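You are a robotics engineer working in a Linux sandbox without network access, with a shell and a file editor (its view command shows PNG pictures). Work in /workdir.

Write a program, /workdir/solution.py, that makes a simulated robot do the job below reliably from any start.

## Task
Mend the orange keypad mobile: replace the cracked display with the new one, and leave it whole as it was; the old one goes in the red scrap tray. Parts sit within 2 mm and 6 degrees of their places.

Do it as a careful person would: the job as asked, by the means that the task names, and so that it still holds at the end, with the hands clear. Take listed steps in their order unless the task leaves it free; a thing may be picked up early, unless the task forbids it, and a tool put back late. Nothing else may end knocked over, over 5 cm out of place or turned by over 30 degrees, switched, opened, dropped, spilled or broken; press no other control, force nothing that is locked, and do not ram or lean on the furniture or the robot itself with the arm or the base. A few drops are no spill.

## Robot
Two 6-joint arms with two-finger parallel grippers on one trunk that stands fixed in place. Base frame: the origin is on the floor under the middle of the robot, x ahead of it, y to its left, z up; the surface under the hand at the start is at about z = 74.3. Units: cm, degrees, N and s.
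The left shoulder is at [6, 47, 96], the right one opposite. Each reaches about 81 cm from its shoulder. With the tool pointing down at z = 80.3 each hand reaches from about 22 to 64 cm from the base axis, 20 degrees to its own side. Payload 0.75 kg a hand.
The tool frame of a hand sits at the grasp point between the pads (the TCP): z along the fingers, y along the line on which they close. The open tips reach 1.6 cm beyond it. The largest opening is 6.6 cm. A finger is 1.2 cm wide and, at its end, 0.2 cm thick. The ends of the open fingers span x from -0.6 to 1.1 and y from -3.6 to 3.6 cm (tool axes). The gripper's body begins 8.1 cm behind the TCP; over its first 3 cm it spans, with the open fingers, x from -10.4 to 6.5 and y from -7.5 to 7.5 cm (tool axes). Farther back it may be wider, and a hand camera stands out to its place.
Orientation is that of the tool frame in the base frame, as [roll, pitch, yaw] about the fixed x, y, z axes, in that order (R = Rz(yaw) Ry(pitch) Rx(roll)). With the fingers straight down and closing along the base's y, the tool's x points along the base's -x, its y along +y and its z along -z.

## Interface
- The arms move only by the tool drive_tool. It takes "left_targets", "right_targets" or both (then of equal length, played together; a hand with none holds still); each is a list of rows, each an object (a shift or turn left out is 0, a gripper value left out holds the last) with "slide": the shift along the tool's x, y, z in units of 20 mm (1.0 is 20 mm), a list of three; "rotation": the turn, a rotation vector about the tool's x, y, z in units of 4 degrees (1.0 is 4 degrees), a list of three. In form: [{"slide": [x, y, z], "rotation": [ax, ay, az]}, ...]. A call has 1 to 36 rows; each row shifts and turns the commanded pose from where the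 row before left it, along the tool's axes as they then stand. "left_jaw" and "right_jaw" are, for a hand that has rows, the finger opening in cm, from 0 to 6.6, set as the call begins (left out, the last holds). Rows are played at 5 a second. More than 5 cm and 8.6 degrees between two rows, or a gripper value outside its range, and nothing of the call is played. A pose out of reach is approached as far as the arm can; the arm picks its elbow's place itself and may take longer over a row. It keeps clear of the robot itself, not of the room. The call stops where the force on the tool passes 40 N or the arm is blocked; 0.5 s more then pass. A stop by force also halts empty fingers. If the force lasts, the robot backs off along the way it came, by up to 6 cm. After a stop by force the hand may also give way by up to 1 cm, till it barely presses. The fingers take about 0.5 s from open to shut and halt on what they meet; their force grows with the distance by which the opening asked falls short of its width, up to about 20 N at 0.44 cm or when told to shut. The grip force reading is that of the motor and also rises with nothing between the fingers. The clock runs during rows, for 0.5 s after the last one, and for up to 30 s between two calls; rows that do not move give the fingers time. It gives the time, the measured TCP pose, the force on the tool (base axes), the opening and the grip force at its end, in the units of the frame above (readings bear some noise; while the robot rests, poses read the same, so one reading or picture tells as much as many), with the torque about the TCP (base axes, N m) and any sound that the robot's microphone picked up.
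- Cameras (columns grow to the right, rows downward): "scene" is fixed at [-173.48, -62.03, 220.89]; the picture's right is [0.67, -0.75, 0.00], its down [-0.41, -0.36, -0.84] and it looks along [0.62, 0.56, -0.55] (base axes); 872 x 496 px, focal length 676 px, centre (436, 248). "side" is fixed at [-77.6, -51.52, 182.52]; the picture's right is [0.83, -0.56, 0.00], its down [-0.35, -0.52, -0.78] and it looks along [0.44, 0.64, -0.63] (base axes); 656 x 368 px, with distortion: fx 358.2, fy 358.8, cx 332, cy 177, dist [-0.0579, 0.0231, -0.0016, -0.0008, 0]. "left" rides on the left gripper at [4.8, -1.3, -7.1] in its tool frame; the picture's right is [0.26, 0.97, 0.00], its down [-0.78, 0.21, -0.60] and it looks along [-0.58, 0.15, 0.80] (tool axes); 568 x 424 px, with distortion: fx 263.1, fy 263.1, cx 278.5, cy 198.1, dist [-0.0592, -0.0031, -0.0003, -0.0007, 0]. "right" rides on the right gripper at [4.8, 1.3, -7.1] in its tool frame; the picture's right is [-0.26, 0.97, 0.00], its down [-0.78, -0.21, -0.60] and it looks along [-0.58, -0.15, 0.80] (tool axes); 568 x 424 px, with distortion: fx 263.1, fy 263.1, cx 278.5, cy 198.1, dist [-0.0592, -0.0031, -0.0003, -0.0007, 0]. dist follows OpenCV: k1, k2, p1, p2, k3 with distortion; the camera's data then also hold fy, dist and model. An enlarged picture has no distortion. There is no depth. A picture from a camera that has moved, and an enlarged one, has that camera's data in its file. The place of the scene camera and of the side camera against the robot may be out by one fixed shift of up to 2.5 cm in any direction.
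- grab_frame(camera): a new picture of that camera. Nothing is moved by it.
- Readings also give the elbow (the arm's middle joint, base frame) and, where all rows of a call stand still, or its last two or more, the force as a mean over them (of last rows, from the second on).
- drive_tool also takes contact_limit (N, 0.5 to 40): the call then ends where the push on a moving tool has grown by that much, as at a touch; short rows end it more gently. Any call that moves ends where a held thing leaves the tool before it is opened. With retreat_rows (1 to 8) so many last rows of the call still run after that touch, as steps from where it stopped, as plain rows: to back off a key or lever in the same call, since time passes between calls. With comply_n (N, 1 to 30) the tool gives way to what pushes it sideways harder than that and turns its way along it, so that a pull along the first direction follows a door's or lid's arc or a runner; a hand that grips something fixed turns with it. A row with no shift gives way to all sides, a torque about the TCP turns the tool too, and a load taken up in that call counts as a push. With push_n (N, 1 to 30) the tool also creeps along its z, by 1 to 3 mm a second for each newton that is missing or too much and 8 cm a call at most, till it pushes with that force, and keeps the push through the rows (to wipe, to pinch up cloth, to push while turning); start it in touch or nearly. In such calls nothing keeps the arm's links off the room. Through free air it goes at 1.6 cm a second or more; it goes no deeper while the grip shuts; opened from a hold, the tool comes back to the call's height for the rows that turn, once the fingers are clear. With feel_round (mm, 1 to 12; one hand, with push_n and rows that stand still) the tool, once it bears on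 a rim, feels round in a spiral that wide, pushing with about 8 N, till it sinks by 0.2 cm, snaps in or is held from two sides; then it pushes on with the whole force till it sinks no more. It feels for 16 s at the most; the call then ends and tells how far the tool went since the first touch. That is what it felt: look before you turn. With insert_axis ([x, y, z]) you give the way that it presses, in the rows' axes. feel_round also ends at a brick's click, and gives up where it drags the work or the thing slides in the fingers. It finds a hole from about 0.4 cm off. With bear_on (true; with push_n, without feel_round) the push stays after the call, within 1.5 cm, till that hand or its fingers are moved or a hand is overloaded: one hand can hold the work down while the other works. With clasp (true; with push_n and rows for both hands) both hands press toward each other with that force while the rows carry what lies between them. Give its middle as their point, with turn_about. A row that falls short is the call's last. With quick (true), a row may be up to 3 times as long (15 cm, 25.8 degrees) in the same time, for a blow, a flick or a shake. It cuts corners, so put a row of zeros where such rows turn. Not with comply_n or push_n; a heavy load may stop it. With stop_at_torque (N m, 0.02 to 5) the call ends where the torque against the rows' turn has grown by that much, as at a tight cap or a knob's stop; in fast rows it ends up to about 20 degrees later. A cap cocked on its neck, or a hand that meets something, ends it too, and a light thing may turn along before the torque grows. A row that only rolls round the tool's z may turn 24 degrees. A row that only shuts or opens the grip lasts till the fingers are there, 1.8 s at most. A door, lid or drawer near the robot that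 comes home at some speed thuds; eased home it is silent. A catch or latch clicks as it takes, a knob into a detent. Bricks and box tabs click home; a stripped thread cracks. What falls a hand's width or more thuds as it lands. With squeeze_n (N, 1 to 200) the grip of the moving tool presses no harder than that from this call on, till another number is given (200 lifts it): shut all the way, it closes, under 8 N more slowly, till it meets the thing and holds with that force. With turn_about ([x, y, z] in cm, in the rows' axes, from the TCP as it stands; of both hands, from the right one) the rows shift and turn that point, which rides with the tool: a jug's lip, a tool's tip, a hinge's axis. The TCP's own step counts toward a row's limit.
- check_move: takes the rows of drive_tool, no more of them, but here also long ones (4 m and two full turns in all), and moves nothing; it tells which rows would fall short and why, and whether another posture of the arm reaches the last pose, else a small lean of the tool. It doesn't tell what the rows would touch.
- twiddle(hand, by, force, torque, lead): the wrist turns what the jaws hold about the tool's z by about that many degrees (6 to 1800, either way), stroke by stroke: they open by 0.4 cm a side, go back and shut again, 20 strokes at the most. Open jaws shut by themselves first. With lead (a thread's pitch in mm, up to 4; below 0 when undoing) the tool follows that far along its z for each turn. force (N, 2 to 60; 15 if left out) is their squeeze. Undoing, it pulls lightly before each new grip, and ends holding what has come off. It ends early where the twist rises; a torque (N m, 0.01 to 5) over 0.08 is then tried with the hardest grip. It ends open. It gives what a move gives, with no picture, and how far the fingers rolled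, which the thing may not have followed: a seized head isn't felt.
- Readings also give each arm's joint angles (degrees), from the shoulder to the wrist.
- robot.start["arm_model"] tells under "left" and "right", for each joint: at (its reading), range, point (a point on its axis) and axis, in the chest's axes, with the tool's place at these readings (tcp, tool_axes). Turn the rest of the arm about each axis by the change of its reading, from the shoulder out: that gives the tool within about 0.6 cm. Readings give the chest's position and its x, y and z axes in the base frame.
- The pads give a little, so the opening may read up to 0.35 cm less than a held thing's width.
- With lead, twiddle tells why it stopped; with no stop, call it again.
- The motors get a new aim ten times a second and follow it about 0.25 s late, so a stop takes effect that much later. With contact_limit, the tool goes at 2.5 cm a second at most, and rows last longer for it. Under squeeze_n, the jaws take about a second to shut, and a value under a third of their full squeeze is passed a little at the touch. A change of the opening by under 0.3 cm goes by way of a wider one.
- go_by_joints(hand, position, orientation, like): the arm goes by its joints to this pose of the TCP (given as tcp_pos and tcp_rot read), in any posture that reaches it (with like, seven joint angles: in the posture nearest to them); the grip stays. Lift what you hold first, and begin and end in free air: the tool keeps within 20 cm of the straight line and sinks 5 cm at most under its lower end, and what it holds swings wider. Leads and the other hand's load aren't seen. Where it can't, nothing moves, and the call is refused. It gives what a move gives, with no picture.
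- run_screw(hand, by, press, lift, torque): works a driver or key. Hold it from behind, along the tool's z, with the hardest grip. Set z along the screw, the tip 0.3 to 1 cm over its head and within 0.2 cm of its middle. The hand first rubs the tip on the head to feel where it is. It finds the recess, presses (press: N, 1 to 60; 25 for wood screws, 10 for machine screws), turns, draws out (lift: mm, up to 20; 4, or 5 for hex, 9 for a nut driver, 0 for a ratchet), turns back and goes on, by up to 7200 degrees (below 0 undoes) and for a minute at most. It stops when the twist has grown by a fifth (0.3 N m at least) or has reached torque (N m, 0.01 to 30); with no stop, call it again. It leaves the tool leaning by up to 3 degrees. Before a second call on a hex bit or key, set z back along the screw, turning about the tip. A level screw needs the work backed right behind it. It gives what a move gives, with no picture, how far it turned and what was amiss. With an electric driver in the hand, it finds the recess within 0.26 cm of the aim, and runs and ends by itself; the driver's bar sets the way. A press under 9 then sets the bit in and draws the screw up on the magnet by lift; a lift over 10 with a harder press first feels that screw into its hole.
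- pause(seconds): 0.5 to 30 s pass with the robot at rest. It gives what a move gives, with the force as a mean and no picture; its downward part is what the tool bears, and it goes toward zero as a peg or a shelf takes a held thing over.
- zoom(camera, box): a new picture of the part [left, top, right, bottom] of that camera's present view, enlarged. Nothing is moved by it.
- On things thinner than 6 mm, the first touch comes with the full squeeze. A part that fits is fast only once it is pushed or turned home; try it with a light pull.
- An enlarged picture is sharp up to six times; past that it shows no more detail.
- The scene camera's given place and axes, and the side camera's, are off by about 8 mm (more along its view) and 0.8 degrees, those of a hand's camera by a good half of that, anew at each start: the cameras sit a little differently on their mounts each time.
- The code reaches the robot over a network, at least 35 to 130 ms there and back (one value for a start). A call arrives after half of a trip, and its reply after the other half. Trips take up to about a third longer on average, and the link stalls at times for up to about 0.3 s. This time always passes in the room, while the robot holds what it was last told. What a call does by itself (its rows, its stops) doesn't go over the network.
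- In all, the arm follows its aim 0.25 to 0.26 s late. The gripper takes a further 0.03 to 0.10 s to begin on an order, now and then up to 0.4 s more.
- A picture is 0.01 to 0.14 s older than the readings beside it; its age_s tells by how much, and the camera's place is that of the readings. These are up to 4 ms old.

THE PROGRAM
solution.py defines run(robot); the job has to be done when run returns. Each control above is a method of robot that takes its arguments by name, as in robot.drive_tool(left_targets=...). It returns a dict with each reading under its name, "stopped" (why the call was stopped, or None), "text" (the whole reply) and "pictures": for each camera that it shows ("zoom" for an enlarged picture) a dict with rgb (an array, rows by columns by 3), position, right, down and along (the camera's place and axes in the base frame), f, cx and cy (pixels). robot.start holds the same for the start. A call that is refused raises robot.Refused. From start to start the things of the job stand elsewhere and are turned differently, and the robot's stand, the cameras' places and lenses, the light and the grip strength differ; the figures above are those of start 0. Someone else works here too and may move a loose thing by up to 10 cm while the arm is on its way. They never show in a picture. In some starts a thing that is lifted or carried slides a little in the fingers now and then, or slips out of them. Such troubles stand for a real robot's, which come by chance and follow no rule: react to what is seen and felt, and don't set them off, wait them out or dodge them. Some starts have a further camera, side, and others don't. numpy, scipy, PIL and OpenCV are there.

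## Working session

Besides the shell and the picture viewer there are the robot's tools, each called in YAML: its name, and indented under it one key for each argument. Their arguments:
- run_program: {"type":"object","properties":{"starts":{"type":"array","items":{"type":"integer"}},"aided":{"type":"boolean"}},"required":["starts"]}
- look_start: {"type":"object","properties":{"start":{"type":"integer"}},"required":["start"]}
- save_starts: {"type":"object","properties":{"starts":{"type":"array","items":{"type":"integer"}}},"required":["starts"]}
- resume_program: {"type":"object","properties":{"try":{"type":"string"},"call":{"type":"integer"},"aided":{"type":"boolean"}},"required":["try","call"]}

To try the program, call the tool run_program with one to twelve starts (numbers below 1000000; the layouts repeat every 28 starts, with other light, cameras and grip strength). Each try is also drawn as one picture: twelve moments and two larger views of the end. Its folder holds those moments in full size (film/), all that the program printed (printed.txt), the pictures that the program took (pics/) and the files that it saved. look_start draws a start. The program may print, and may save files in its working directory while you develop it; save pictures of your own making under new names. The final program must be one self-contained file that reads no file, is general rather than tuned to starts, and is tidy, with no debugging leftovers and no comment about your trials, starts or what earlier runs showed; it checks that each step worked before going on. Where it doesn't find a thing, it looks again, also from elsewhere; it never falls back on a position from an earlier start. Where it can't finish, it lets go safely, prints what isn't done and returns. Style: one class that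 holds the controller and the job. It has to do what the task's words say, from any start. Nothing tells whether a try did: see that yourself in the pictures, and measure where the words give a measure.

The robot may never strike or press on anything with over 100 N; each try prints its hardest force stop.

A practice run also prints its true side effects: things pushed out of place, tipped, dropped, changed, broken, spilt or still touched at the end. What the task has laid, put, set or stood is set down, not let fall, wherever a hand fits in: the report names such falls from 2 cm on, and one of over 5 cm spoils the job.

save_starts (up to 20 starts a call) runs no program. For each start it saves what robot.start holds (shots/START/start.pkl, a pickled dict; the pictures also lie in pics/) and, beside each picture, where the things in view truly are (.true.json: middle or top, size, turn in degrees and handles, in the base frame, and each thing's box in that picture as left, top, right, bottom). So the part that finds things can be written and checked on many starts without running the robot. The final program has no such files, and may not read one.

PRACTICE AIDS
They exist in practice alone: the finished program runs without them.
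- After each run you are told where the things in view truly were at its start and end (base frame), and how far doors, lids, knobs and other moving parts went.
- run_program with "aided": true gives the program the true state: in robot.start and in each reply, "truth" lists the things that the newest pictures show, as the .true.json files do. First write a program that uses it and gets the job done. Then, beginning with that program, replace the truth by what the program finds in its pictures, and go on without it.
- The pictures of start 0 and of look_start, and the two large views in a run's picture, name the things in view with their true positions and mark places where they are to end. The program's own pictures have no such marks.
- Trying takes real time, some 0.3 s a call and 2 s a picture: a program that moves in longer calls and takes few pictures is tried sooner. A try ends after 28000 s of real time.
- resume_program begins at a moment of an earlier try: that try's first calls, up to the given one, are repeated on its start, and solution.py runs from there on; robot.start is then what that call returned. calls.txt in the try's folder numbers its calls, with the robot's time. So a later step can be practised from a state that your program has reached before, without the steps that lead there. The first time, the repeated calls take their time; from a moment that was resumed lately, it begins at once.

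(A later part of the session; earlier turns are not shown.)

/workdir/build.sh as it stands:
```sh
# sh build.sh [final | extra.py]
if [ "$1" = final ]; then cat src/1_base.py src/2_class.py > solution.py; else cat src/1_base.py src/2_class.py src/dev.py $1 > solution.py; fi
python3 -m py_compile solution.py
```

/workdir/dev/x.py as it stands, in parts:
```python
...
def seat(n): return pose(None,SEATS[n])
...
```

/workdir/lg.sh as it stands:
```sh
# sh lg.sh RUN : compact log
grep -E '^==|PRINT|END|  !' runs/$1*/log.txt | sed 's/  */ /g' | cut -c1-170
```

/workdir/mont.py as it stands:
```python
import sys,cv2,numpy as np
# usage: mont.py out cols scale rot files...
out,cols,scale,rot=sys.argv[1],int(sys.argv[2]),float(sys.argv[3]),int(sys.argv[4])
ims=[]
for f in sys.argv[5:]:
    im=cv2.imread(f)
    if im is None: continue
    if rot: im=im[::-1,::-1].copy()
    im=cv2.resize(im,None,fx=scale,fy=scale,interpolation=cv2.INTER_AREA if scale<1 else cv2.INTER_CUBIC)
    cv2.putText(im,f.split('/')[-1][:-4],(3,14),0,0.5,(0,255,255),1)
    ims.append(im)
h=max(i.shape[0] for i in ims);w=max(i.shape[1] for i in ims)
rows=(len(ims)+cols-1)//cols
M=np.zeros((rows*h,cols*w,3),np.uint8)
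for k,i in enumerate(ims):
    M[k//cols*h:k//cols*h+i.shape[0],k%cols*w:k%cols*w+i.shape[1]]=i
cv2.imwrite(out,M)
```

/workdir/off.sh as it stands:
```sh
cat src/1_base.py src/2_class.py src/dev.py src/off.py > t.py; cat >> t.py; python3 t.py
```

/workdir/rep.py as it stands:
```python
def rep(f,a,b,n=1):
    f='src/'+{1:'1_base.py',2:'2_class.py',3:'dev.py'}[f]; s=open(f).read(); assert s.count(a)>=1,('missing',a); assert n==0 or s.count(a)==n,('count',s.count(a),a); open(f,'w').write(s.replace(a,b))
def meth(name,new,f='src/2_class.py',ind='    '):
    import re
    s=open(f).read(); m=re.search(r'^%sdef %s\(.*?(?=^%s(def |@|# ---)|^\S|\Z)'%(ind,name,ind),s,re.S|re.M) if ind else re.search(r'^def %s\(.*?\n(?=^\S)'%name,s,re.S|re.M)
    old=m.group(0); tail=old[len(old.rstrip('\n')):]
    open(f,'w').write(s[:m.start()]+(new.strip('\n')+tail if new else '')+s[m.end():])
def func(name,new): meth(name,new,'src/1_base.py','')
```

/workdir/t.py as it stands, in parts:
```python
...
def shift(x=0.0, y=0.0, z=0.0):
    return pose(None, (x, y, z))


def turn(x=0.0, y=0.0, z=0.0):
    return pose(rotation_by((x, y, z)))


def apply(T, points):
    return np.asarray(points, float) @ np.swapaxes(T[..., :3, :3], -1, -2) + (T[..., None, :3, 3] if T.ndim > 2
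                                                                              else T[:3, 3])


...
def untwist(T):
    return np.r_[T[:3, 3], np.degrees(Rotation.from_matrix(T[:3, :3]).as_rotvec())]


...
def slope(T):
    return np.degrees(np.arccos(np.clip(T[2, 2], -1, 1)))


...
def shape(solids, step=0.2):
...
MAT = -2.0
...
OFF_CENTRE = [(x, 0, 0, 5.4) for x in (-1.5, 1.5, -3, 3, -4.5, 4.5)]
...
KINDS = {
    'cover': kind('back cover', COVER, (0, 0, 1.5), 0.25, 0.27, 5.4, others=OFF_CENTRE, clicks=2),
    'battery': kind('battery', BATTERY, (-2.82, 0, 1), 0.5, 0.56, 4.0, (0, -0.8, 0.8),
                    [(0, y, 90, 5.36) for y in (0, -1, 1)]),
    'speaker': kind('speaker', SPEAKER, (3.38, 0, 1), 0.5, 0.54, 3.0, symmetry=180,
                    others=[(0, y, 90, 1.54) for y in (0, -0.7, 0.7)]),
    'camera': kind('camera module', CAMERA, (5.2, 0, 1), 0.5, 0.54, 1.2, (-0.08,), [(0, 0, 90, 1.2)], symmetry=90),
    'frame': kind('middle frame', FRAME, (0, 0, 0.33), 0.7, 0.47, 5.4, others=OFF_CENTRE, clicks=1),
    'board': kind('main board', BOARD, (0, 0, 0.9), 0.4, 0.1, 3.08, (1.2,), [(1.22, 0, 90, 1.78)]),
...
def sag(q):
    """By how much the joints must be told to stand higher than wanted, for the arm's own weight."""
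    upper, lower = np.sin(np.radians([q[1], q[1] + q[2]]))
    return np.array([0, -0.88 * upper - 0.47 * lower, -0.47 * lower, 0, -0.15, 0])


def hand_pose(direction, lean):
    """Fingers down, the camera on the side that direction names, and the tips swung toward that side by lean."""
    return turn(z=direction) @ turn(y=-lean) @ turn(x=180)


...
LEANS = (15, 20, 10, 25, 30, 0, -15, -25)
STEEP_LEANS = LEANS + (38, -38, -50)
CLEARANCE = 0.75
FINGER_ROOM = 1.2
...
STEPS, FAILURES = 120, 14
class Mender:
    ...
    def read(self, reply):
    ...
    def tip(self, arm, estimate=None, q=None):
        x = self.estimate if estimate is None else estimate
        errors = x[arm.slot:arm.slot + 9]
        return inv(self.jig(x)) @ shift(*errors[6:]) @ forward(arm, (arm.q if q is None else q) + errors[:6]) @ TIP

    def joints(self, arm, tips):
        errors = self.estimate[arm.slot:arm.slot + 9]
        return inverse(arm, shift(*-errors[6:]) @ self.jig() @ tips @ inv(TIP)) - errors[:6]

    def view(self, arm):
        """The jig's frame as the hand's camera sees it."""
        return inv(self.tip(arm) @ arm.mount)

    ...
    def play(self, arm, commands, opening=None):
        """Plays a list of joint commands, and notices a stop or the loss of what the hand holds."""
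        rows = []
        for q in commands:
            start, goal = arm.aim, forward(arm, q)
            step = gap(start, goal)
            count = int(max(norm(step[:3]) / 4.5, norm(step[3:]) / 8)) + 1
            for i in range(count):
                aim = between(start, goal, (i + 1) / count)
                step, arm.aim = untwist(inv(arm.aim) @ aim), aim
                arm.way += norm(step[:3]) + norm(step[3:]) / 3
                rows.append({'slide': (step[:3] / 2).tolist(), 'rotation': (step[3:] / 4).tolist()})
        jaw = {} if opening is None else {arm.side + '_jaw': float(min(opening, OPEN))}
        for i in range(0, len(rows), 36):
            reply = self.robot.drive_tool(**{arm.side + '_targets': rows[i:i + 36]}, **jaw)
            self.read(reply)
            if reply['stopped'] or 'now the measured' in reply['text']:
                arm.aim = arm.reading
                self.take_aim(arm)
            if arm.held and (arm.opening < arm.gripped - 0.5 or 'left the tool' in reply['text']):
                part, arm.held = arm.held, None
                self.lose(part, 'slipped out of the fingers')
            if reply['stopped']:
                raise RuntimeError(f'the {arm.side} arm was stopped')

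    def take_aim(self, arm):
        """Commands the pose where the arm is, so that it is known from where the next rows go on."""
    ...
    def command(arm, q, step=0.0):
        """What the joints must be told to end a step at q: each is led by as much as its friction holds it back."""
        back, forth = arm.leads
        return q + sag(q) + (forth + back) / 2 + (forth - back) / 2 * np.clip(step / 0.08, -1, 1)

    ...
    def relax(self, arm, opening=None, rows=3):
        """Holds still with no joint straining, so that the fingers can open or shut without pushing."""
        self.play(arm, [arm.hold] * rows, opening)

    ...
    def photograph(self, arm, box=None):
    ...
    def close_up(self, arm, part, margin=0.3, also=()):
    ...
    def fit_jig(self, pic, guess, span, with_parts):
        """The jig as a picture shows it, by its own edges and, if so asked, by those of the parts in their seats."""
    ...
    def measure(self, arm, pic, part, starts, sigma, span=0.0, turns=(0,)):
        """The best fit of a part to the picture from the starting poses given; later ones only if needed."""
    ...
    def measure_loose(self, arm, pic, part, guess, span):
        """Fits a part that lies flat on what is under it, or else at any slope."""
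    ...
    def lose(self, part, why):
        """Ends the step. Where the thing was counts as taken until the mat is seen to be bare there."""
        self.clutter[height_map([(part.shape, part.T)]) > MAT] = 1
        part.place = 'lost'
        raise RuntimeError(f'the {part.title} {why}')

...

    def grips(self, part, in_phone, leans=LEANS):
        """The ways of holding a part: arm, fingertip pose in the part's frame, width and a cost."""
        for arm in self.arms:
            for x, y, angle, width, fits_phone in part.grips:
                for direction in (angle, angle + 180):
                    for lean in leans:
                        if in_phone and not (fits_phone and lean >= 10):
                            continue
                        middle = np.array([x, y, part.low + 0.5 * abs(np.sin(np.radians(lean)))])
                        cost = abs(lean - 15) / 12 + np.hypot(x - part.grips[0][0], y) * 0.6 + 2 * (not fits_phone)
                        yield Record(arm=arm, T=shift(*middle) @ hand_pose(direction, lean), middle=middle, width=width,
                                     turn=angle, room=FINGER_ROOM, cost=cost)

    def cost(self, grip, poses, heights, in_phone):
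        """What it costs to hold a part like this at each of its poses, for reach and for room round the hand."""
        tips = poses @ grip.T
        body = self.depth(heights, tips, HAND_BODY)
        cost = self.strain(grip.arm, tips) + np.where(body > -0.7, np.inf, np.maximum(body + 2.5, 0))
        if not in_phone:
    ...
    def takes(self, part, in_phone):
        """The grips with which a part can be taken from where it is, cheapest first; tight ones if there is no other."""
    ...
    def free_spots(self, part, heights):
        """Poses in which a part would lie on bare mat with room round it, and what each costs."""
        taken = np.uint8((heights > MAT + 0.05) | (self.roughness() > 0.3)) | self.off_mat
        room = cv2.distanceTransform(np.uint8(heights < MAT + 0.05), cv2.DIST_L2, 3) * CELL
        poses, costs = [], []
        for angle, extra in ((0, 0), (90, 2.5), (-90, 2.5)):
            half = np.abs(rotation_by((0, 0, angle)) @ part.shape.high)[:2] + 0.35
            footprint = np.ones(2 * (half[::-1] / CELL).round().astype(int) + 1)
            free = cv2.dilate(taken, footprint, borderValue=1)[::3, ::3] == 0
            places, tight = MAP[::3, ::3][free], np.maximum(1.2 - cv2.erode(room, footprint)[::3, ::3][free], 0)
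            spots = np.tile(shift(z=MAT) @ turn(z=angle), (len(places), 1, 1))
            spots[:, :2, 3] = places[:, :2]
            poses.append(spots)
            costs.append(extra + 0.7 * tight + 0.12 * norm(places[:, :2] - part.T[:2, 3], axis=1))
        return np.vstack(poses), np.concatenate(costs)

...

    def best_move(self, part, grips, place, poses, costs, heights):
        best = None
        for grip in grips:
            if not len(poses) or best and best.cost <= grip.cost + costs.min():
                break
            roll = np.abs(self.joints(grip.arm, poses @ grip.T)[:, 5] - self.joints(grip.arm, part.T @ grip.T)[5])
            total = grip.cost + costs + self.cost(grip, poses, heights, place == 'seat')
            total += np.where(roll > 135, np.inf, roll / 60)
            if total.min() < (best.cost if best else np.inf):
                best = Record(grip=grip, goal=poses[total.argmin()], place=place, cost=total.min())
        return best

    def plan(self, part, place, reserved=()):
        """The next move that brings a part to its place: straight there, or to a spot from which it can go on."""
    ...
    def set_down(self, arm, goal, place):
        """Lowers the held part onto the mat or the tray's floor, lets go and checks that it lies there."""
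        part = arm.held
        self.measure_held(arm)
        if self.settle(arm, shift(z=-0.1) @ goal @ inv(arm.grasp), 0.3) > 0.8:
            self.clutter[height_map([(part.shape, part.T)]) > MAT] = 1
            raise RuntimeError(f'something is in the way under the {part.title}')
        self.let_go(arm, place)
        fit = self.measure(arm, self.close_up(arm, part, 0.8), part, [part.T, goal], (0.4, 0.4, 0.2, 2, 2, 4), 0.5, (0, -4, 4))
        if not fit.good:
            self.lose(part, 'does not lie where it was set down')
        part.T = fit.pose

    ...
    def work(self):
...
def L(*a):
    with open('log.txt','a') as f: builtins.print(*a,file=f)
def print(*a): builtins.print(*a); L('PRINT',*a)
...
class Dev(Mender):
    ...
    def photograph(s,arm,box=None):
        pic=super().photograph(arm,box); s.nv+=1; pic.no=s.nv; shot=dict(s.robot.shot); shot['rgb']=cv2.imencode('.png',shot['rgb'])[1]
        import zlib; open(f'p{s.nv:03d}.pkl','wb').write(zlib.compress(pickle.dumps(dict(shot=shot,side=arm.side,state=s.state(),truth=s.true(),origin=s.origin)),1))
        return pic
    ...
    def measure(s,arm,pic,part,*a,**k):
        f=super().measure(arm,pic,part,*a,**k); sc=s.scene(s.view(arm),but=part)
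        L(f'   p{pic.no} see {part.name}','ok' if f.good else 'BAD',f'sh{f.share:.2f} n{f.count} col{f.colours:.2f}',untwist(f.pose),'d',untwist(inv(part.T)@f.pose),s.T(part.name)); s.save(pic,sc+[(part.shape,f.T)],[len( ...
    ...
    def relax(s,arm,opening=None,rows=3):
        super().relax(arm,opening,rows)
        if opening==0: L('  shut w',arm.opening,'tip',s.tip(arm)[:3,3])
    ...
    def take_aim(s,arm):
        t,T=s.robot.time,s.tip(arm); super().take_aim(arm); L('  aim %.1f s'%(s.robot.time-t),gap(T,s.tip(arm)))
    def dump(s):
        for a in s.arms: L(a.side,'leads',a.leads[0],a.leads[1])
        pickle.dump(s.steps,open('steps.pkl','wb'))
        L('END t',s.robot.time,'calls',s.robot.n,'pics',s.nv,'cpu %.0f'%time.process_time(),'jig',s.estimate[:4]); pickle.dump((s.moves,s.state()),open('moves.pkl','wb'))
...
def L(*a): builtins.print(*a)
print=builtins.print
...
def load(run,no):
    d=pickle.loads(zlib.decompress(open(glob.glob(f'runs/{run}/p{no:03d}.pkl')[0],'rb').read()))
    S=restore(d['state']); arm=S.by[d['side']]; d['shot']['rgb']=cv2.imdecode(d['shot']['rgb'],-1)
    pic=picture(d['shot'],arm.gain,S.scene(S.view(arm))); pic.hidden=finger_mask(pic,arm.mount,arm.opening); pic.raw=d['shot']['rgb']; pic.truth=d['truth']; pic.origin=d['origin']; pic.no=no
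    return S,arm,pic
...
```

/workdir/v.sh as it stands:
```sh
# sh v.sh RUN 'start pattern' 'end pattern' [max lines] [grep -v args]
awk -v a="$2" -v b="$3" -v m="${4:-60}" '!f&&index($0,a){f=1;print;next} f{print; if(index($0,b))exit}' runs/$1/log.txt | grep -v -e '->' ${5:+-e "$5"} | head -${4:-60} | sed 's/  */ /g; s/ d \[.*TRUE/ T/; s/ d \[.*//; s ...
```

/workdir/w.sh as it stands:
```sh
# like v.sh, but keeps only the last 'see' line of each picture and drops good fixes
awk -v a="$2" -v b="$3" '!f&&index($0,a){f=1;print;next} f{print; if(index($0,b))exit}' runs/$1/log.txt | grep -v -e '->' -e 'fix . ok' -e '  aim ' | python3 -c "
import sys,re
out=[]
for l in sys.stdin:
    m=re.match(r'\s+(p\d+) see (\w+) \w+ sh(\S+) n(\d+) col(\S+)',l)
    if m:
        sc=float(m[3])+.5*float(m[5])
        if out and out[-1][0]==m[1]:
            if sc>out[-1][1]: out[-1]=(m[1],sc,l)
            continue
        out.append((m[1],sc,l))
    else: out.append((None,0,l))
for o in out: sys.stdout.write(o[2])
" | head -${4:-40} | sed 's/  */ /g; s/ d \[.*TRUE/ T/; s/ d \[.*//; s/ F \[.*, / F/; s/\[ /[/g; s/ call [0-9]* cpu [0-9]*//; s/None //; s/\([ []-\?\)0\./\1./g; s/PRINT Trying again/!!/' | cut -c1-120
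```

View /workdir/m.png

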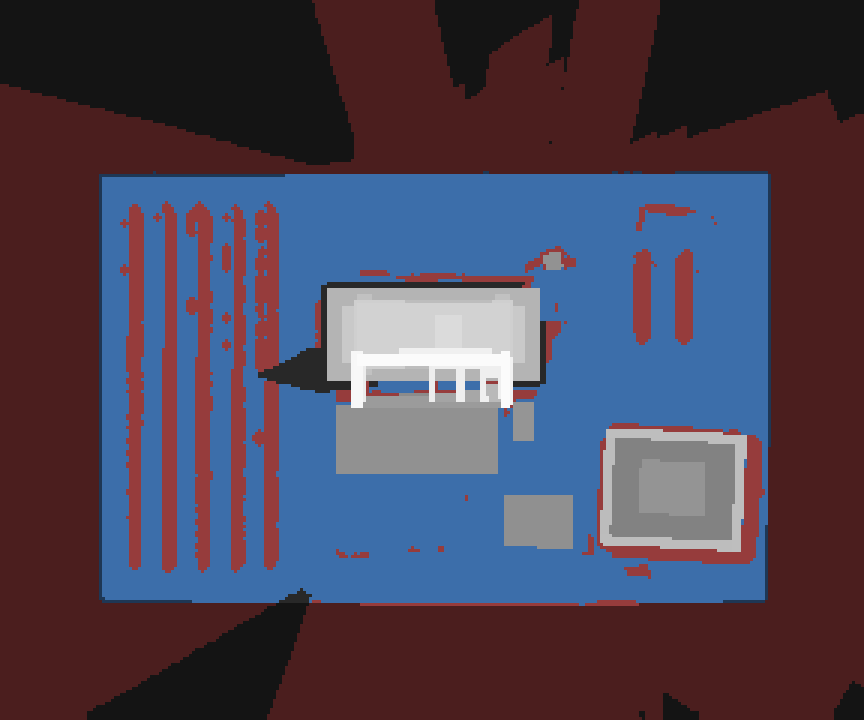

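```bash
cd /workdir && python3 - <<'E'
from rep import *
rep(1,"0.7, 0.47, 5.4, others=OFF_CENTRE, clicks=1),","0.7, 0.47, 5.4, clicks=1,\n                  others=OFF_CENTRE + [(0.04, y, 90, 0.38) for y in (0, -0.7, 0.7)]),")
rep(2,"arm.opening < arm.gripped - 0.5 or","arm.opening < arm.gripped - min(0.5, arm.gripped / 2) or")
E
sh build.sh; cat > dev/synth.py <<'E'
import re
def states(run):
    lines=open(f'runs/{run}/log.txt').read().split('\n'); seen=set(); name=None
    for l in lines:
        m=re.match(r'== pick (\w+) from seat',l)
        if m: name=m[1]
        m=re.match(r'\s+p(\d+) fix',l)
        if m and name and name not in seen: seen.add(name); yield name,load(run,int(m[1]))[0]
def leaning_pose(part,r,x,side=-1):
    w=part.shape.high[1]; a=np.radians(r)
    if r<90 and 2/np.sin(a)>2*w: return None
    low=np.array([x,side*(3.8+2/np.tan(a)),MAT])
    return shift(*low)@turn(x=-side*r)@shift(y=-side*w)
def table(runs,angles=(25,35,45,55,65,75),sides=(-1,1)):
  for run in runs:
    for name,S in states(run):
        if name=='camera': continue
        part=S.parts[name]; out=[]
        for side in sides:
          for r in angles:
            T=leaning_pose(part,r,part.seat[0,3],side)
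            if T is None or (r>55 and part.shape.high[0]>6): out.append('  .  '); continue
            part.T,part.place=T,'loose'
            m=S.plan(part,'mat')
            out.append('%4.1f%s'%(m.cost,'x' if m.grip.turn else 'y') if m else ' --- ' if not S.takes(part,False) else ' goal')
          out.append('|')
        print(run[-7:],'%.0f,%.0f'%tuple(S.estimate[:2]),name.ljust(8),*out)
E
(cat dev/synth.py; echo "table(['035_start8','035_start12','035_start15','034_start6'])") | sh off.sh
```

```text
_start8 46,4 cover     9.0y  4.5y  6.0y  8.2y   .     .   |  ---   ---   ---   ---    .     .   |
_start8 46,4 battery    .    3.7x  4.0x  4.4x  4.7x  5.4x |   .    6.9x 13.2x  ---   ---   ---  |
_start8 46,4 speaker    .     .    3.7x  4.0x  4.2x  5.3x |   .     .    ---   ---   ---   ---  |
_start8 46,4 frame     3.5x  3.8x  4.1x  4.4x   .     .   |  6.2x 15.2x 16.3x  ---    .     .   |
_start8 46,4 board     3.4x  3.7x  4.0x  4.4x   .     .   |  goal  goal  ---   ---    .     .   |
_start8 46,4 old        .    4.0x  4.7x  4.5x  5.1x  5.8x |   .    ---   ---   ---   ---   ---  |
start12 45,4 cover     9.0y  4.5y  6.0y  8.2y   .     .   | 22.3y  ---   ---   ---    .     .   |
start12 45,4 battery    .    3.7x  4.1x  4.4x  4.7x  5.4x |   .    6.4x 11.7x  ---   ---   ---  |
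start12 45,4 speaker    .     .    3.7x  4.0x  4.3x  5.3x |   .     .    ---   ---   ---   ---  |
start12 45,4 frame     3.5x  3.8x  4.1x  4.4x   .     .   |  6.1x 14.9x 15.7x  ---    .     .   |
start12 45,4 board     3.4x  3.7x  4.1x  4.4x   .     .   |  goal  goal  ---   ---    .     .   |
start12 45,4 old        .    3.9x  4.7x  4.5x  5.1x  5.8x |   .    goal  ---   ---   ---   ---  |
start15 45,-1 cover     9.1y  5.0y  6.0y  7.9y   .     .   |  ---   ---   ---   ---    .     .   |
start15 45,-1 battery    .    3.6x  3.9x  4.2x  4.5x  5.2x |   .    goal  ---   ---   ---   ---  |
start15 45,-1 speaker    .     .    3.4x  3.7x  4.3x  5.2x |   .     .    ---   ---   ---   ---  |
start15 45,-1 frame     3.4x  3.7x  4.0x  4.3x   .     .   |  goal  ---   ---   ---    .     .   |
start15 45,-1 board     8.2x  8.0x  7.7x  7.5x   .     .   | 16.9x 17.9x  ---   ---    .     .   |
start15 45,-1 old        .    5.6x  6.3x  6.2x  6.8x  7.6x |   .   11.9x 12.8x  ---   ---   ---  |
_start6 45,9 cover     9.0y  4.6y  6.1y  8.4y   .     .   | 20.5y  ---   ---   ---    .     .   |
_start6 45,9 battery    .    3.8x  4.2x  4.6x  5.0x  5.7x |   .    4.3x  6.5x 11.4x  ---   ---  |
_start6 45,9 speaker    .     .    3.6x  3.9x  4.2x  5.4x |   .     .   11.7x  ---   ---   ---  |
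_start6 46,9 frame     3.5x  3.9x  4.3x  4.6x   .     .   |  4.1x  5.8x  goal  goal   .     .   |
_start6 46,9 board     3.5x  3.8x  4.2x  4.6x   .     .   |  goal  goal  goal  ---    .     .   |
_start6 46,9 old        .    4.0x  4.8x  4.7x  5.3x  6.0x |   .   15.9x  goal  ---   ---   ---  |
```

```bash
cd /workdir && for d in runs/034_* runs/035_*; do echo -n "${d#runs/} "; awk '/^== pick/{n=$3} /let go/{gsub(/[\[\]]/," "); if($5<-1.2) printf "%s(%.0f,%.0f) ", n,$3,$4}' $d/log.txt; echo; done
```

```text
034_start11 cover(-3,-9) battery(-9,8) speaker(11,-0) camera(11,3) frame(8,9) board(4,-16) old(21,-12) new(10,-8) battery(9,-16) 
034_start2 cover(-1,-9) battery(10,-8) speaker(7,-13) camera(11,-3) frame(-4,9) board(-4,-16) old(20,-13) 
034_start6 cover(-1,-9) battery(13,-4) speaker(8,-7) camera(11,0) frame(-1,8) board(-4,-16) old(20,-13) 
034_start7 cover(-1,-9) speaker(8,-7) camera(8,-11) frame(-5,9) board(-4,-16) old(18,-8) new(7,-16) 
035_start10 cover(-1,-9) battery(10,-8) speaker(11,-1) camera(11,3) frame(-4,9) board(-4,-16) old(20,-13) 
035_start12 cover(-2,-9) battery(9,-8) speaker(11,-1) camera(9,6) frame(-4,9) board(-4,-16) old(20,-13) 
035_start13 cover(2,-9) battery(-10,-10) speaker(9,7) camera(4,6) frame(3,-16) board(-6,8) old(20,-13) 
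035_start14 cover(-1,-9) battery(9,-11) speaker(11,3) camera(8,-7) frame(-4,8) board(-4,-15) old(20,-13) new(15,-4) 
035_start15 cover(-2,-9) battery(9,-15) speaker(8,-7) camera(5,6) frame(-2,-16) board(-6,8) old(20,-13) 
035_start17 cover(-2,-9) battery(10,-8) speaker(11,-2) camera(8,-13) frame(-1,8) board(-4,-16) old(20,-13) 
035_start8 cover(-1,-9) battery(10,-9) speaker(11,-1) camera(11,4) frame(-4,9) board(-4,-16) old(20,-13) 
035_start9 cover(-1,-9) battery(10,-8) speaker(11,-1) camera(9,6) frame(-4,9) board(-4,-16) old(20,-13) new(19,-3) cover(-2,-9) battery(-7,-15) speaker(8,-7) camera(11,-7) frame(-3,9) 
```

```bash
cd /workdir && python3 - <<'E'
from rep import *
rep(2,"STEEP_LEANS = LEANS + (38, -38, -50)","STEEP_LEANS = LEANS + (40, -38, 50, -50, 60, -60, 70, -70)")
meth('grips','''    def grips(self, part, in_phone, leans=LEANS):
        """The ways of holding a part: arm, fingertip pose in the part's frame, width and a cost.

        Where the hand would lean too far to lay the part flat, it sets it on an edge, from which it tips flat.
        """
        for x, y, angle, width, fits_phone in part.grips:
            for direction, lean in ((angle + side, lean) for side in (0, 180) for lean in leans):
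                if in_phone and not (fits_phone and lean >= 10):
                    continue
                middle = np.array([x, y, part.low + 0.5 * abs(np.sin(np.radians(lean)))])
                cost = abs(lean - 15) / 12 + np.hypot(x - part.grips[0][0], y) * 0.6 + 2 * (not fits_phone)
                hand = hand_pose(direction, lean)
                tilt = hand_pose(direction, np.clip(lean, -40, 32)) @ inv(hand)
                tilt[2, 3] = -apply(tilt, part.hull)[:, 2].min()
                for arm in self.arms:
                    yield Record(arm=arm, T=shift(*middle) @ hand, middle=middle, width=width, turn=angle, tilt=tilt,
                                 room=FINGER_ROOM, cost=cost)
''')
meth('best_move','''    def best_move(self, part, grips, place, spots, costs, heights):
        best = None
        for grip in grips:
            if not len(spots) or best and best.cost <= grip.cost + costs.min():
                break
            poses = spots @ grip.tilt
            roll = np.abs(self.joints(grip.arm, poses @ grip.T)[:, 5] - self.joints(grip.arm, part.T @ grip.T)[5])
            total = grip.cost + costs + self.cost(grip, poses, heights, place == 'seat')
            total += np.where(roll > 135, np.inf, roll / 60)
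            if total.min() < (best.cost if best else np.inf):
                best = Record(grip=grip, goal=poses[total.argmin()], place=place, cost=total.min())
        return best
''')
rep(2,"""        fit = self.measure(arm, self.close_up(arm, part, 0.8), part, [part.T, goal], (0.4, 0.4, 0.2, 2, 2, 4), 0.5, (0, -4, 4))
        if not fit.good:
""","""        pic = self.close_up(arm, part, 0.8)
        fit = self.measure(arm, pic, part, [part.T, goal], (0.4, 0.4, 0.2, 2, 2, 4), 0.5, (0, -4, 4))
        if not fit.good or slope(goal) > 5:
            fit = self.measure_loose(arm, pic, part, part.T, 0.8)
        if not fit.good:
""")
rep(2,"""            costs.append(extra + 0.7 * tight + 0.12 * norm(places[:, :2] - part.T[:2, 3], axis=1))
""","""            # Beyond the jig the arms have little reach to spare, and cover and frame need it most.
            beyond = (places[:, 1] > 2) * (1.0 + 1.5 * bool(part.clicks))
            costs.append(extra + beyond + 0.7 * tight + 0.12 * norm(places[:, :2] - part.T[:2, 3], axis=1))
""")
E
sh build.sh; (cat dev/synth.py; echo "table(['035_start8','035_start15','034_start6'],sides=(1,))") | sh off.sh
```

```text
_start8 46,4 cover     ---   ---   ---   ---    .     .   |
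_start8 46,4 battery    .    6.1x  6.8x  7.6x  8.5x  ---  |
_start8 46,4 speaker    .     .    9.0x  ---   ---   ---  |
_start8 46,4 frame     7.3x  8.2x  9.1x  9.9x   .     .   |
_start8 46,4 board    16.1x 14.2x 16.0x 14.5x   .     .   |
_start8 46,4 old        .    9.3x  9.8x 16.6x  ---   ---  |
start15 45,-1 cover     ---   ---   ---   ---    .     .   |
start15 45,-1 battery    .    7.2x  8.1x  9.5x  ---   ---  |
start15 45,-1 speaker    .     .    7.3x  8.1x  ---   ---  |
start15 45,-1 frame    10.6x 11.0x 11.9x 15.1x   .     .   |
start15 45,-1 board    12.3x 12.7x 14.3x 13.7x   .     .   |
start15 45,-1 old        .    7.3x  8.2x  9.4x 10.2x  ---  |
_start6 45,9 cover    20.6y  ---   ---   ---    .     .   |
_start6 45,9 battery    .    5.3x  6.1x  7.0x  7.8x  8.6x |
_start6 45,9 speaker    .     .    7.2x  8.0x  9.0x  ---  |
_start6 46,9 frame     6.6x  7.6x  8.4x  9.3x   .     .   |
_start6 46,9 board    13.7x 13.8x 14.9x 14.1x   .     .   |
_start6 46,9 old        .   13.3x 11.7x 12.3x 12.1x  ---  |
```

```bash
cd /workdir && cat > src/x_edge.py <<'E'

import random
FAILURES=34; STEPS=200
class Drop(Dev):
    """lets parts fall where they cross the jig's edge"""
    def __init__(s,robot):
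        s.rng=random.Random(int(abs(robot.start['left_tcp_pos'][0])*1000)+SEED); s.last=None; s.count={}; s.carrying=False; s.real=0; super().__init__(robot)
    def carry(s,arm,goal):
        s.carrying=True
        try: super().carry(arm,goal)
        finally: s.carrying=False
    def let_go(s,arm,place):
        if place!='mat' or arm.held.name!=s.last or arm.held.name not in s.inward: s.last=None
        super().let_go(arm,place)
    inward=set()
    def back_off(s):
        s.real+=1
        if s.real-sum(s.count.values())>8: raise RuntimeError('too many real failures')
        super().back_off()
    def play(s,arm,commands,opening=None):
        part=arm.held
        if s.carrying and part and len(commands)>3 and part.name!=s.last and part.name in ONLY and s.count.get(part.name,0)<2:
            P=np.array([(s.tip(arm,q=q-sag(q))@arm.grasp)[:2,3] for q in commands]); out=(abs(P)-(8.8,3.8)); half=part.shape.high[:2][out.argmax(1)]; d=out.max(1)
            want=s.rng.uniform(-.35,.8)*half; k=int(abs(d-want).argmin())
            if abs(d-want)[k]<.8 and k<len(commands)-1 and s.rng.random()<.75:
                s.count[part.name]=s.count.get(part.name,0)+1; s.last=part.name
                if d[-1]<d[0]: s.inward.add(part.name)
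                super().play(arm,commands[:k+1]); L('  DROP',part.name,untwist(part.T)); arm.held=None
                super().play(arm,commands[k:k+1],arm.gripped+0.5); arm.hold=s.command(arm,arm.q); s.relax(arm,None,2); s.relax(arm,0.0001,2)
                s.take_aim(arm); s.photograph(arm); L('  LANDED',part.name,s.T(part.name)); s.lose(part,'was dropped')
        super().play(arm,commands,opening)
SEED=1; ONLY=list(KINDS)
def run(robot):
    S=Drop(robot)
    try: S.work()
    except Exception: print(traceback.format_exc())
    finally: S.dump()
E
sh build.sh src/x_edge.py
```

```text
(no output)
```

run_program:
  starts: [18,19,20,21]
  aided: true

```text
start 18: the program ran to its end; ended at 1485 s after 641 calls; force stops 0; side effects: none; picture: runs/037_start18/film.png
truly, at the start (base frame, cm): new display middle [49.2, -11.6, 75.1], turned -95.0 degrees; front shell middle [45.0, 4.0, 76.9], turned -90.0 degrees; grey middle frame middle [45.0, 4.0, 77.3], turned -90.0 degrees; orange back cover middle [45.0, 4.0, 78.2], turned -90.0 degrees; red scrap tray top [32.0, -16.0, 74.7], turned -93.0 degrees; red scrap tray middle [32.0, -16.0, 75.5], turned -93.0 degrees; white spray pump middle [28.5, -34.3, 78.7], turned -90.0 degrees; yellow cloth middle [46.0, -37.5, 75.5]; phone repair leaflet middle [77.8, -2.8, 87.3], turned -91.0 degrees
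truly, at the end (base frame, cm): new display middle [49.2, -11.6, 75.1], turned -95.0 degrees; blue main board middle [45.0, 4.0, 77.4], turned -90.0 degrees; green phone battery middle [37.8, 1.2, 75.3], turned -90.0 degrees; black speaker box middle [37.7, -5.4, 74.8], turned 90.0 degrees; camera module middle [44.1, -8.1, 74.9], turned 90.0 degrees; front shell middle [45.0, 4.0, 76.9], turned -90.0 degrees; grey middle frame middle [45.0, 4.0, 77.3], turned -90.0 degrees; orange back cover middle [33.8, 4.1, 74.7], turned -90.0 degrees; red scrap tray top [32.0, -16.0, 74.7], turned -93.0 degrees; red scrap tray middle [32.0, -16.0, 75.5], turned -93.0 degrees; white spray pump middle [28.5, -34.3, 78.7], turned -90.0 degrees; yellow cloth middle [46.0, -37.5, 75.5]; phone repair leaflet middle [77.8, -2.8, 87.3], turned -91.0 degrees
Trying again: the back cover was dropped.
Trying again: the battery was dropped.
Trying again: the speaker was dropped.
Trying again: the camera module was dropped.
Trying again: the camera module is nowhere to be seen.
Trying again: the camera module is nowhere to be seen.
Trying again: the camera module is nowhere to be seen.
Trying again: the camera module is nowhere to be seen.
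Trying again: the camera module is nowhere to be seen.
Trying again: the camera module is nowhere to be seen.
Trying again: the camera module is nowhere to be seen.
Trying again: the camera module is nowhere to be seen.
Trying again: the camera module is nowhere to be seen.
Not finished: too many real failures. Not in place: cracked display, new display, camera module, speaker, battery, back cover.
The hand could not be taken clear: too many real failures.

start 19: the program ran to its end; ended at 2437 s after 1295 calls; force stops 0; side effects: none; picture: runs/037_start19/film.png
truly, at the start (base frame, cm): new display middle [52.8, -20.7, 75.1], turned -100.0 degrees; front shell middle [45.0, -1.0, 76.9], turned -90.0 degrees; grey middle frame middle [45.0, -1.0, 77.3], turned -90.0 degrees; orange back cover middle [45.0, -1.0, 78.2], turned -90.0 degrees; red scrap tray top [32.0, -21.0, 74.7], turned -93.0 degrees; white spray pump middle [28.5, -39.3, 78.7], turned -90.0 degrees; red scrap tray middle [32.0, -21.0, 75.5], turned -93.0 degrees; yellow cloth middle [46.0, -42.5, 75.5]; phone repair leaflet middle [74.1, -10.1, 87.3], turned -82.0 degrees
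truly, at the end (base frame, cm): new display middle [45.0, -4.2, 76.9], turned -90.0 degrees; blue main board middle [45.0, -1.0, 77.4], turned -90.0 degrees; green phone battery middle [50.4, 4.9, 75.8], turned -89.0 degrees; black speaker box middle [36.2, -6.5, 75.0], turned 136.0 degrees; camera module middle [44.9, -6.2, 77.8], turned -90.0 degrees; front shell middle [45.0, -1.0, 76.9], turned -90.0 degrees; grey middle frame middle [45.0, -1.0, 77.3], turned -91.0 degrees; orange back cover middle [33.9, 0.7, 74.7], turned -90.0 degrees; cracked display middle [32.0, -20.9, 75.0], turned -93.0 degrees; red scrap tray top [32.2, -20.9, 74.7], turned -93.0 degrees; white spray pump middle [28.5, -39.3, 78.7], turned -90.0 degrees; red scrap tray middle [32.2, -20.9, 75.5], turned -93.0 degrees; yellow cloth middle [46.0, -42.5, 75.5]; phone repair leaflet middle [74.1, -10.1, 87.3], turned -82.0 degrees
Trying again: the back cover was dropped.
Trying again: the battery was dropped.
Trying again: the camera module was dropped.
Trying again: the main board was dropped.
Trying again: the cracked display was dropped.
Trying again: the main board was dropped.
Trying again: the middle frame was dropped.
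Trying again: the middle frame cannot be taken as it seems to lie.
Trying again: the camera module was dropped.
Trying again: the speaker was dropped.
Trying again: the speaker is nowhere to be seen.
Trying again: the speaker is nowhere to be seen.
Trying again: the speaker is nowhere to be seen.
Trying again: the speaker is nowhere to be seen.
Trying again: the speaker is nowhere to be seen.
Trying again: the speaker is nowhere to be seen.
Trying again: the speaker is nowhere to be seen.
Trying again: the speaker is nowhere to be seen.
Not finished: too many real failures. Not in place: speaker, battery, back cover.
The hand could not be taken clear: too many real failures.

start 20: the program ran to its end; ended at 827 s after 265 calls; force stops 0; side effects: none; picture: runs/037_start20/film.png
truly, at the start (base frame, cm): new display middle [49.2, -14.7, 74.9], turned -53.0 degrees; front shell middle [45.0, -1.0, 76.9], turned -90.0 degrees; grey middle frame middle [45.0, -1.0, 77.3], turned -90.0 degrees; orange back cover middle [45.0, -1.0, 78.2], turned -90.0 degrees; red scrap tray top [32.0, -21.0, 74.7], turned -93.0 degrees; white spray pump middle [28.5, -39.3, 78.7], turned -90.0 degrees; red scrap tray middle [32.0, -21.0, 75.5], turned -93.0 degrees; yellow cloth middle [46.0, -42.5, 75.5]; phone repair leaflet middle [74.2, -0.8, 87.3], turned -97.0 degrees
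truly, at the end (base frame, cm): new display middle [49.2, -14.7, 74.9], turned -53.0 degrees; blue main board middle [45.0, -1.0, 77.4], turned -90.0 degrees; green phone battery middle [39.1, 2.2, 74.8], turned -91.0 degrees; black speaker box middle [40.2, -2.5, 74.8], turned -2.0 degrees; camera module middle [38.1, -5.7, 74.8], turned -142.0 degrees; front shell middle [45.0, -1.0, 76.9], turned -90.0 degrees; grey middle frame middle [38.6, -0.1, 76.0], turned -94.0 degrees; orange back cover middle [38.2, -0.1, 76.7], turned -94.0 degrees; red scrap tray top [32.0, -21.0, 74.7], turned -93.0 degrees; red scrap tray middle [32.0, -21.0, 75.5], turned -93.0 degrees; white spray pump middle [28.5, -39.3, 78.7], turned -90.0 degrees; yellow cloth middle [46.0, -42.5, 75.5]; phone repair leaflet middle [74.2, -0.8, 87.3], turned -97.0 degrees
Trying again: the back cover was dropped.
Trying again: the phone does not look as it should.
Trying again: the phone does not look as it should.
Trying again: the phone does not look as it should.
Trying again: the middle frame is not to be seen in the phone.
Trying again: the middle frame is nowhere to be seen.
Trying again: the battery is not to be seen in the phone.
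Trying again: the battery is nowhere to be seen.
Trying again: the battery is nowhere to be seen.
Trying again: the battery is nowhere to be seen.
Not finished: too many real failures. Not in place: cracked display, new display, middle frame, battery, back cover.
The hand could not be taken clear: too many real failures.

start 21: the program ran to its end; ended at 1746 s after 914 calls; force stops 0; side effects: none; picture: runs/037_start21/film.png
truly, at the start (base frame, cm): new display middle [57.7, -18.9, 74.6], turned -57.0 degrees; front shell middle [50.0, -6.0, 76.9], turned -90.0 degrees; grey middle frame middle [50.0, -6.0, 77.3], turned -90.0 degrees; orange back cover middle [50.0, -6.0, 78.2], turned -90.0 degrees; red scrap tray top [43.0, -26.9, 74.7], turned 95.0 degrees; white spray pump middle [33.5, -44.3, 78.7], turned -90.0 degrees; red scrap tray middle [43.0, -26.9, 75.5], turned 95.0 degrees; yellow cloth middle [51.0, -47.5, 75.5]; phone repair leaflet middle [77.1, -9.1, 87.3], turned -91.0 degrees
truly, at the end (base frame, cm): new display middle [50.0, -9.2, 76.9], turned -90.0 degrees; blue main board middle [50.0, -6.0, 77.4], turned -90.0 degrees; green phone battery middle [34.7, 2.4, 74.8], turned -90.0 degrees; black speaker box middle [49.5, -17.3, 74.8], turned -92.0 degrees; front shell middle [50.0, -6.0, 76.9], turned -90.0 degrees; grey middle frame middle [50.0, -6.0, 77.3], turned -91.0 degrees; orange back cover middle [40.9, -3.5, 74.7], turned -90.0 degrees; cracked display middle [43.0, -27.0, 75.0], turned -174.0 degrees; red scrap tray top [43.0, -26.9, 74.7], turned 95.0 degrees; red scrap tray middle [43.0, -26.9, 75.5], turned 95.0 degrees; phone repair leaflet middle [77.1, -9.1, 87.3], turned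 -91.0 degrees
Trying again: the camera module was dropped.
Trying again: the middle frame was dropped.
Trying again: the main board was dropped.
Trying again: the main board slipped out of the fingers.
Trying again: the cracked display was dropped.
Trying again: the main board was dropped.
Trying again: the camera module is not where it was.
Trying again: the camera module is nowhere to be seen.
Trying again: the camera module is nowhere to be seen.
Trying again: the camera module is nowhere to be seen.
Trying again: the camera module is nowhere to be seen.
Trying again: the camera module is nowhere to be seen.
Trying again: the camera module is nowhere to be seen.
Trying again: the camera module is nowhere to be seen.
Not finished: too many real failures. Not in place: camera module, speaker, battery, back cover.
The hand could not be taken clear: too many real failures.
```

```bash
cd /workdir && for s in 18 19 20 21; do echo "## $s"; grep -e DROP -e LANDED runs/037_start$s/log.txt | sed 's/  */ /g; s/\[ /[/' | awk '/DROP/{printf "%s at %s %s %s -> ",$2,$3,$4,$5; next}{print $3,$4,$5,$6,$7}'; done; sh w.sh 037_start20 'cover was dropped' 'does not look' 22
```

```text
## 18
cover at [-0.33 -2.46 2.68 -> TRUE -0.3,-4.3 z-2.0..2.5 y-1 t47
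battery at [3.85 -3.56 2.69 -> TRUE 2.9,-7.4 z-2.0..0.2 y-4 t164
speaker at [7.33 -5.07 2.55 -> TRUE 9.4,-7.3 z-2.0..-1.0 y180 t0
camera at [8.76 -0.98 2.32 -> TRUE 12.1,-0.9 z-2.0..-0.8 y180 t90
## 19
cover at [-0.41 -2.64 2.41 -> TRUE -0.3,-4.1 z-2.0..2.7 y-1 t50
battery at [-6.62 4.34 2.61 -> TRUE -5.9,5.4 z-2.1..1.1 y1 t36
camera at [8.72 1.27 2.35 -> TRUE 8.7,1.2 z0.0..0.9 y0 t0
board at [13.65 -3.38 2.04 -> TRUE 13.8,-3.5 z-2.0..0.6 y-1 t10
old at [8.51 -4.09 2.09 -> TRUE 8.8,-4.5 z-0.4..1.5 y1 t12
board at [-0.03 -3.43 2.11 -> TRUE -0.3,-5.0 z-2.0..1.0 y0 t34
frame at [0.06 -2.94 2.29 -> TRUE 0.1,-3.7 z-2.1..2.5 y0 t41
camera at [8.64 1.42 2.85 -> TRUE 8.7,1.4 z0.0..0.9 y1 t0
speaker at [5.07 -4.33 2.69 -> TRUE 5.5,-8.8 z-2.0..-0.5 y226 t90
## 20
cover at [-0.53 -4.25 2.89 -> TRUE -0.9,-6.8 z-1.0..1.9 y-4 t23
## 21
camera at [8.58 0.4 1.68 -> TRUE 8.6,0.4 z0.0..0.9 y0 t0
frame at [0.74 -3.87 1.92 -> TRUE 0.8,-4.2 z-1.1..2.4 y0 t25
board at [4.19 -3.76 1.9 -> TRUE 4.2,-4.6 z-2.0..2.6 y1 t72
old at [8.53 -1.95 1.86 -> TRUE 11.6,-3.8 z-2.0..-0.3 y-8 t16
board at [-0. -2.91 2.14 -> TRUE -0.1,-4.5 z-2.0..1.4 y0 t41
!!: the back cover was dropped.
 p21 see cover ok sh0.99 n525 col0.88 [-1.01 -6.66 .42 20.06 -1.7 -4.23] T -.9,-6.8 z-1.0..1.9 y-4 t23
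 p22 fix l FAILED 71/795 jump [. . . . . .] tip [.81 .04 3.6 ]
 p23 fix l FAILED 53/738 jump [. . . . . .] tip [.81 .04 3.6 ]
!!: the phone does not look as it should.
```

```bash
cd /workdir && sh v.sh 037_start20 'pick cover' 'LANDED' 20; sh v.sh 036_start20 'pick cover' 'DROP' 20;  for f in runs/03[45]_*/log.txt; do grep -m1 -A4 'pick cover from seat' $f | grep -e settle -e shut | tr '\n' ' ' | sed 's/  */ /g'; echo; done
```

```text
== pick cover from seat t=78.3 left at [-. -. .4] dir 0 lean 15 cost .0
 p17 fix l ok 116/660 jump [-.03 -.33 -.3 -.44 1.99 .72] tip [.12 -.57 3.41]
 p17 see cover ok sh0.75 n358 col0.83 [-.1 .34 1.85 -2.09 1.58 -.8 ] T .0,0.0 z1.5..2.4 y0 t0
 settle 3 [-.04 -.03 -.31 .25 .02 .29]
 settle 5 [.09 .1 .06 .28 -.71 .29]
 ! 96.5 ['heard: pop, pop']
 shut w 5.36 tip [-.06 .43 2.03]
 p18 see cover ok sh0.82 n375 col0.67 [.08 .53 2.98 -1.72 -.44 .08] T .1,0.0 z2.3..3.3 y0 t1
 held w 5.36 grasp off [.09 -.05 .48 -2.87 .56 -.46] clicks 0
 carry to [-1.5 -10.25 -2. . -. . ]
 DROP cover [-.53 -4.25 2.89 -.9 -.45 .18]
 aim .8 s [-.05 -.04 -.01 -.09 .1 -.03]
 LANDED cover TRUE -.9,-6.8 z-1.0..1.9 y-4 t23
== pick cover from seat t=75.8 left at [. . .4] dir 0 lean 15 cost .0
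 p17 fix l FAILED 9/682 jump [. . . . . .] tip [.13 -.15 3.81]
 p18 fix l ok 593/602 jump [.51 -.85 -1. 2.3 2.63 1.09] tip [.63 -1. 2.81]
 p17 see cover ok sh0.96 n468 col0.84 [-.04 -.02 1.42 -.5 -.09 .06] T .0,0.0 z1.5..2.4 y0 t0
 settle 4 [-.07 .02 -.11 -.15 .11 .24]
 shut w 5.34 tip [-.03 -.04 1.81]
 ! 95.0 ['heard: pop']
 p19 see cover ok sh0.98 n455 col0.62 [.17 .1 2.42 .29 -1. -.12] T .2,0.2 z2.3..3.4 y0 t1
 held w 5.34 grasp off [.06 -.01 .09 -.12 -.5 -.29] clicks 1
 carry to [-1.5 -10.25 -2. . . . ]
 DROP cover [.04 -.89 2.54 .11 -.86 -.32]
 settle 2 [-0.06 -0.02 -0.11 -0.19 0.31 0.21] shut w 5.33 tip [-0.07 0.01 1.78] 
 settle 3 [ 0.01 0. -0.02 0.18 -0.17 0.13] 
 settle 3 [-0.02 0.16 -0.04 0.55 0.06 -0.08] shut w 5.33 tip [-0.01 0.02 1.83] 
 settle 2 [ 0.02 0.09 0. 0.03 -0.1 -0.08] shut w 5.31 tip [0.05 0.01 1.86] 
 settle 2 [-0.04 0.09 -0.04 0.22 0.26 -0.09] shut w 5.31 tip [-0.04 -0. 1.85] 
 settle 5 [-0.05 0.05 -0.16 0.23 -0.3 -0.15] shut w 5.32 tip [-0.04 0.02 1.72] 
 settle 4 [-0.04 -0.08 -0.42 0.44 -0.16 -0.1 ] settle 4 [-0.19 -0.02 -0.42 -0.12 0.55 -0.07] 
 settle 3 [ 0.06 -0.05 -0.15 -0.16 -0.22 0.01] shut w 5.31 tip [0.05 0.01 1.74] 
 settle 8 [ 0. -0.01 -0.37 -0.23 0.17 0.06] settle 3 [ 0. 0.08 0.05 0.25 -0.15 0.11] 
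 settle 5 [ 0.04 -0.03 -0.08 -0.17 0.08 -0.17] shut w 5.33 tip [0.03 0.01 1.8 ] 
 settle 3 [ 0.08 0.17 0.02 0.82 0.05 -0.26] shut w 5.29 tip [0.1 0.03 1.79] 
 settle 3 [ 0.02 0.01 -0.18 0.13 -0.05 -0.03] settle 3 [ 0.19 0.12 -0.24 0.31 -0.36 -0.18] 
```

```bash
cd /workdir && sed -n 1,22p runs/037_start20/log.txt | grep -v see | sed 's/  */ /g' | cut -c1-110; sh off.sh <<'E'
S,arm,pic=load('037_start20',17); g=S.view(arm); print('way',arm.way)
for span in (0.75,1.2):
  for wp in (True,False):
    f=S.fit_jig(pic,g,span,wp); print('  ',span,wp,'%.2f'%f.share,f.count,f.sure,untwist(inv(g)@f.T))
E
python3 mont.py m.png 2 1 0 runs/037_start20/v017fix.jpg runs/037_start20/v017cover.jpg
```

```text
 aim 0.9 s [-0.03 -0.02 0.01 -0.1 0.1 -0. ]
 aim 0.8 s [0. 0. 0. 0. 0. 0.]
mount left True [-0.73 -0.01 -0.26]
 p3 fix l ok 310/774 jump [ 1.26 0.23 -0.51 -0.47 2.04 0.26] tip [-2.63 -3.76 15.57]
 p4 fix l ok 231/776 jump [ 1.07 1.15 0.96 -3.58 2.97 -0.71] tip [0.25 2.25 9.37]
mount right True [-0.22 0.31 0.06]
 p7 fix r ok 834/841 jump [-1.29 -2.77 -0.48 0.44 -0.86 -2.81] tip [-0.91 -0.62 15.72]
 p8 fix r ok 780/802 jump [-0. -0.17 -0.07 0.25 -0.12 0.15] tip [-1.85 1.24 8.31]
 p9 fix r ok 149/149 jump [-0.05 -0.15 -0.01 -0.03 0.17 -0. ] tip [14.37 6.62 14.13]
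 p12 fix r ok 45/45 jump [-0.02 0.01 0. 0.02 0.02 -0. ] tip [14.35 -8.22 14.26]
way 24.811361902583414
   0.75 True 0.56 381 False [-0.64  0.42  0.49 -4.68  0.61 -0.02]
   0.75 False 0.99 106 False [ 1.06  0.36  0.32 -0.06 -2.56 -0.82]
   1.2 True 0.96 594 True [-0.37  0.68  0.92 -2.99 -2.48 -0.91]
   1.2 False 0.99 113 False [-0.8   0.39  0.23 -0.02 -2.63 -0.82]
```

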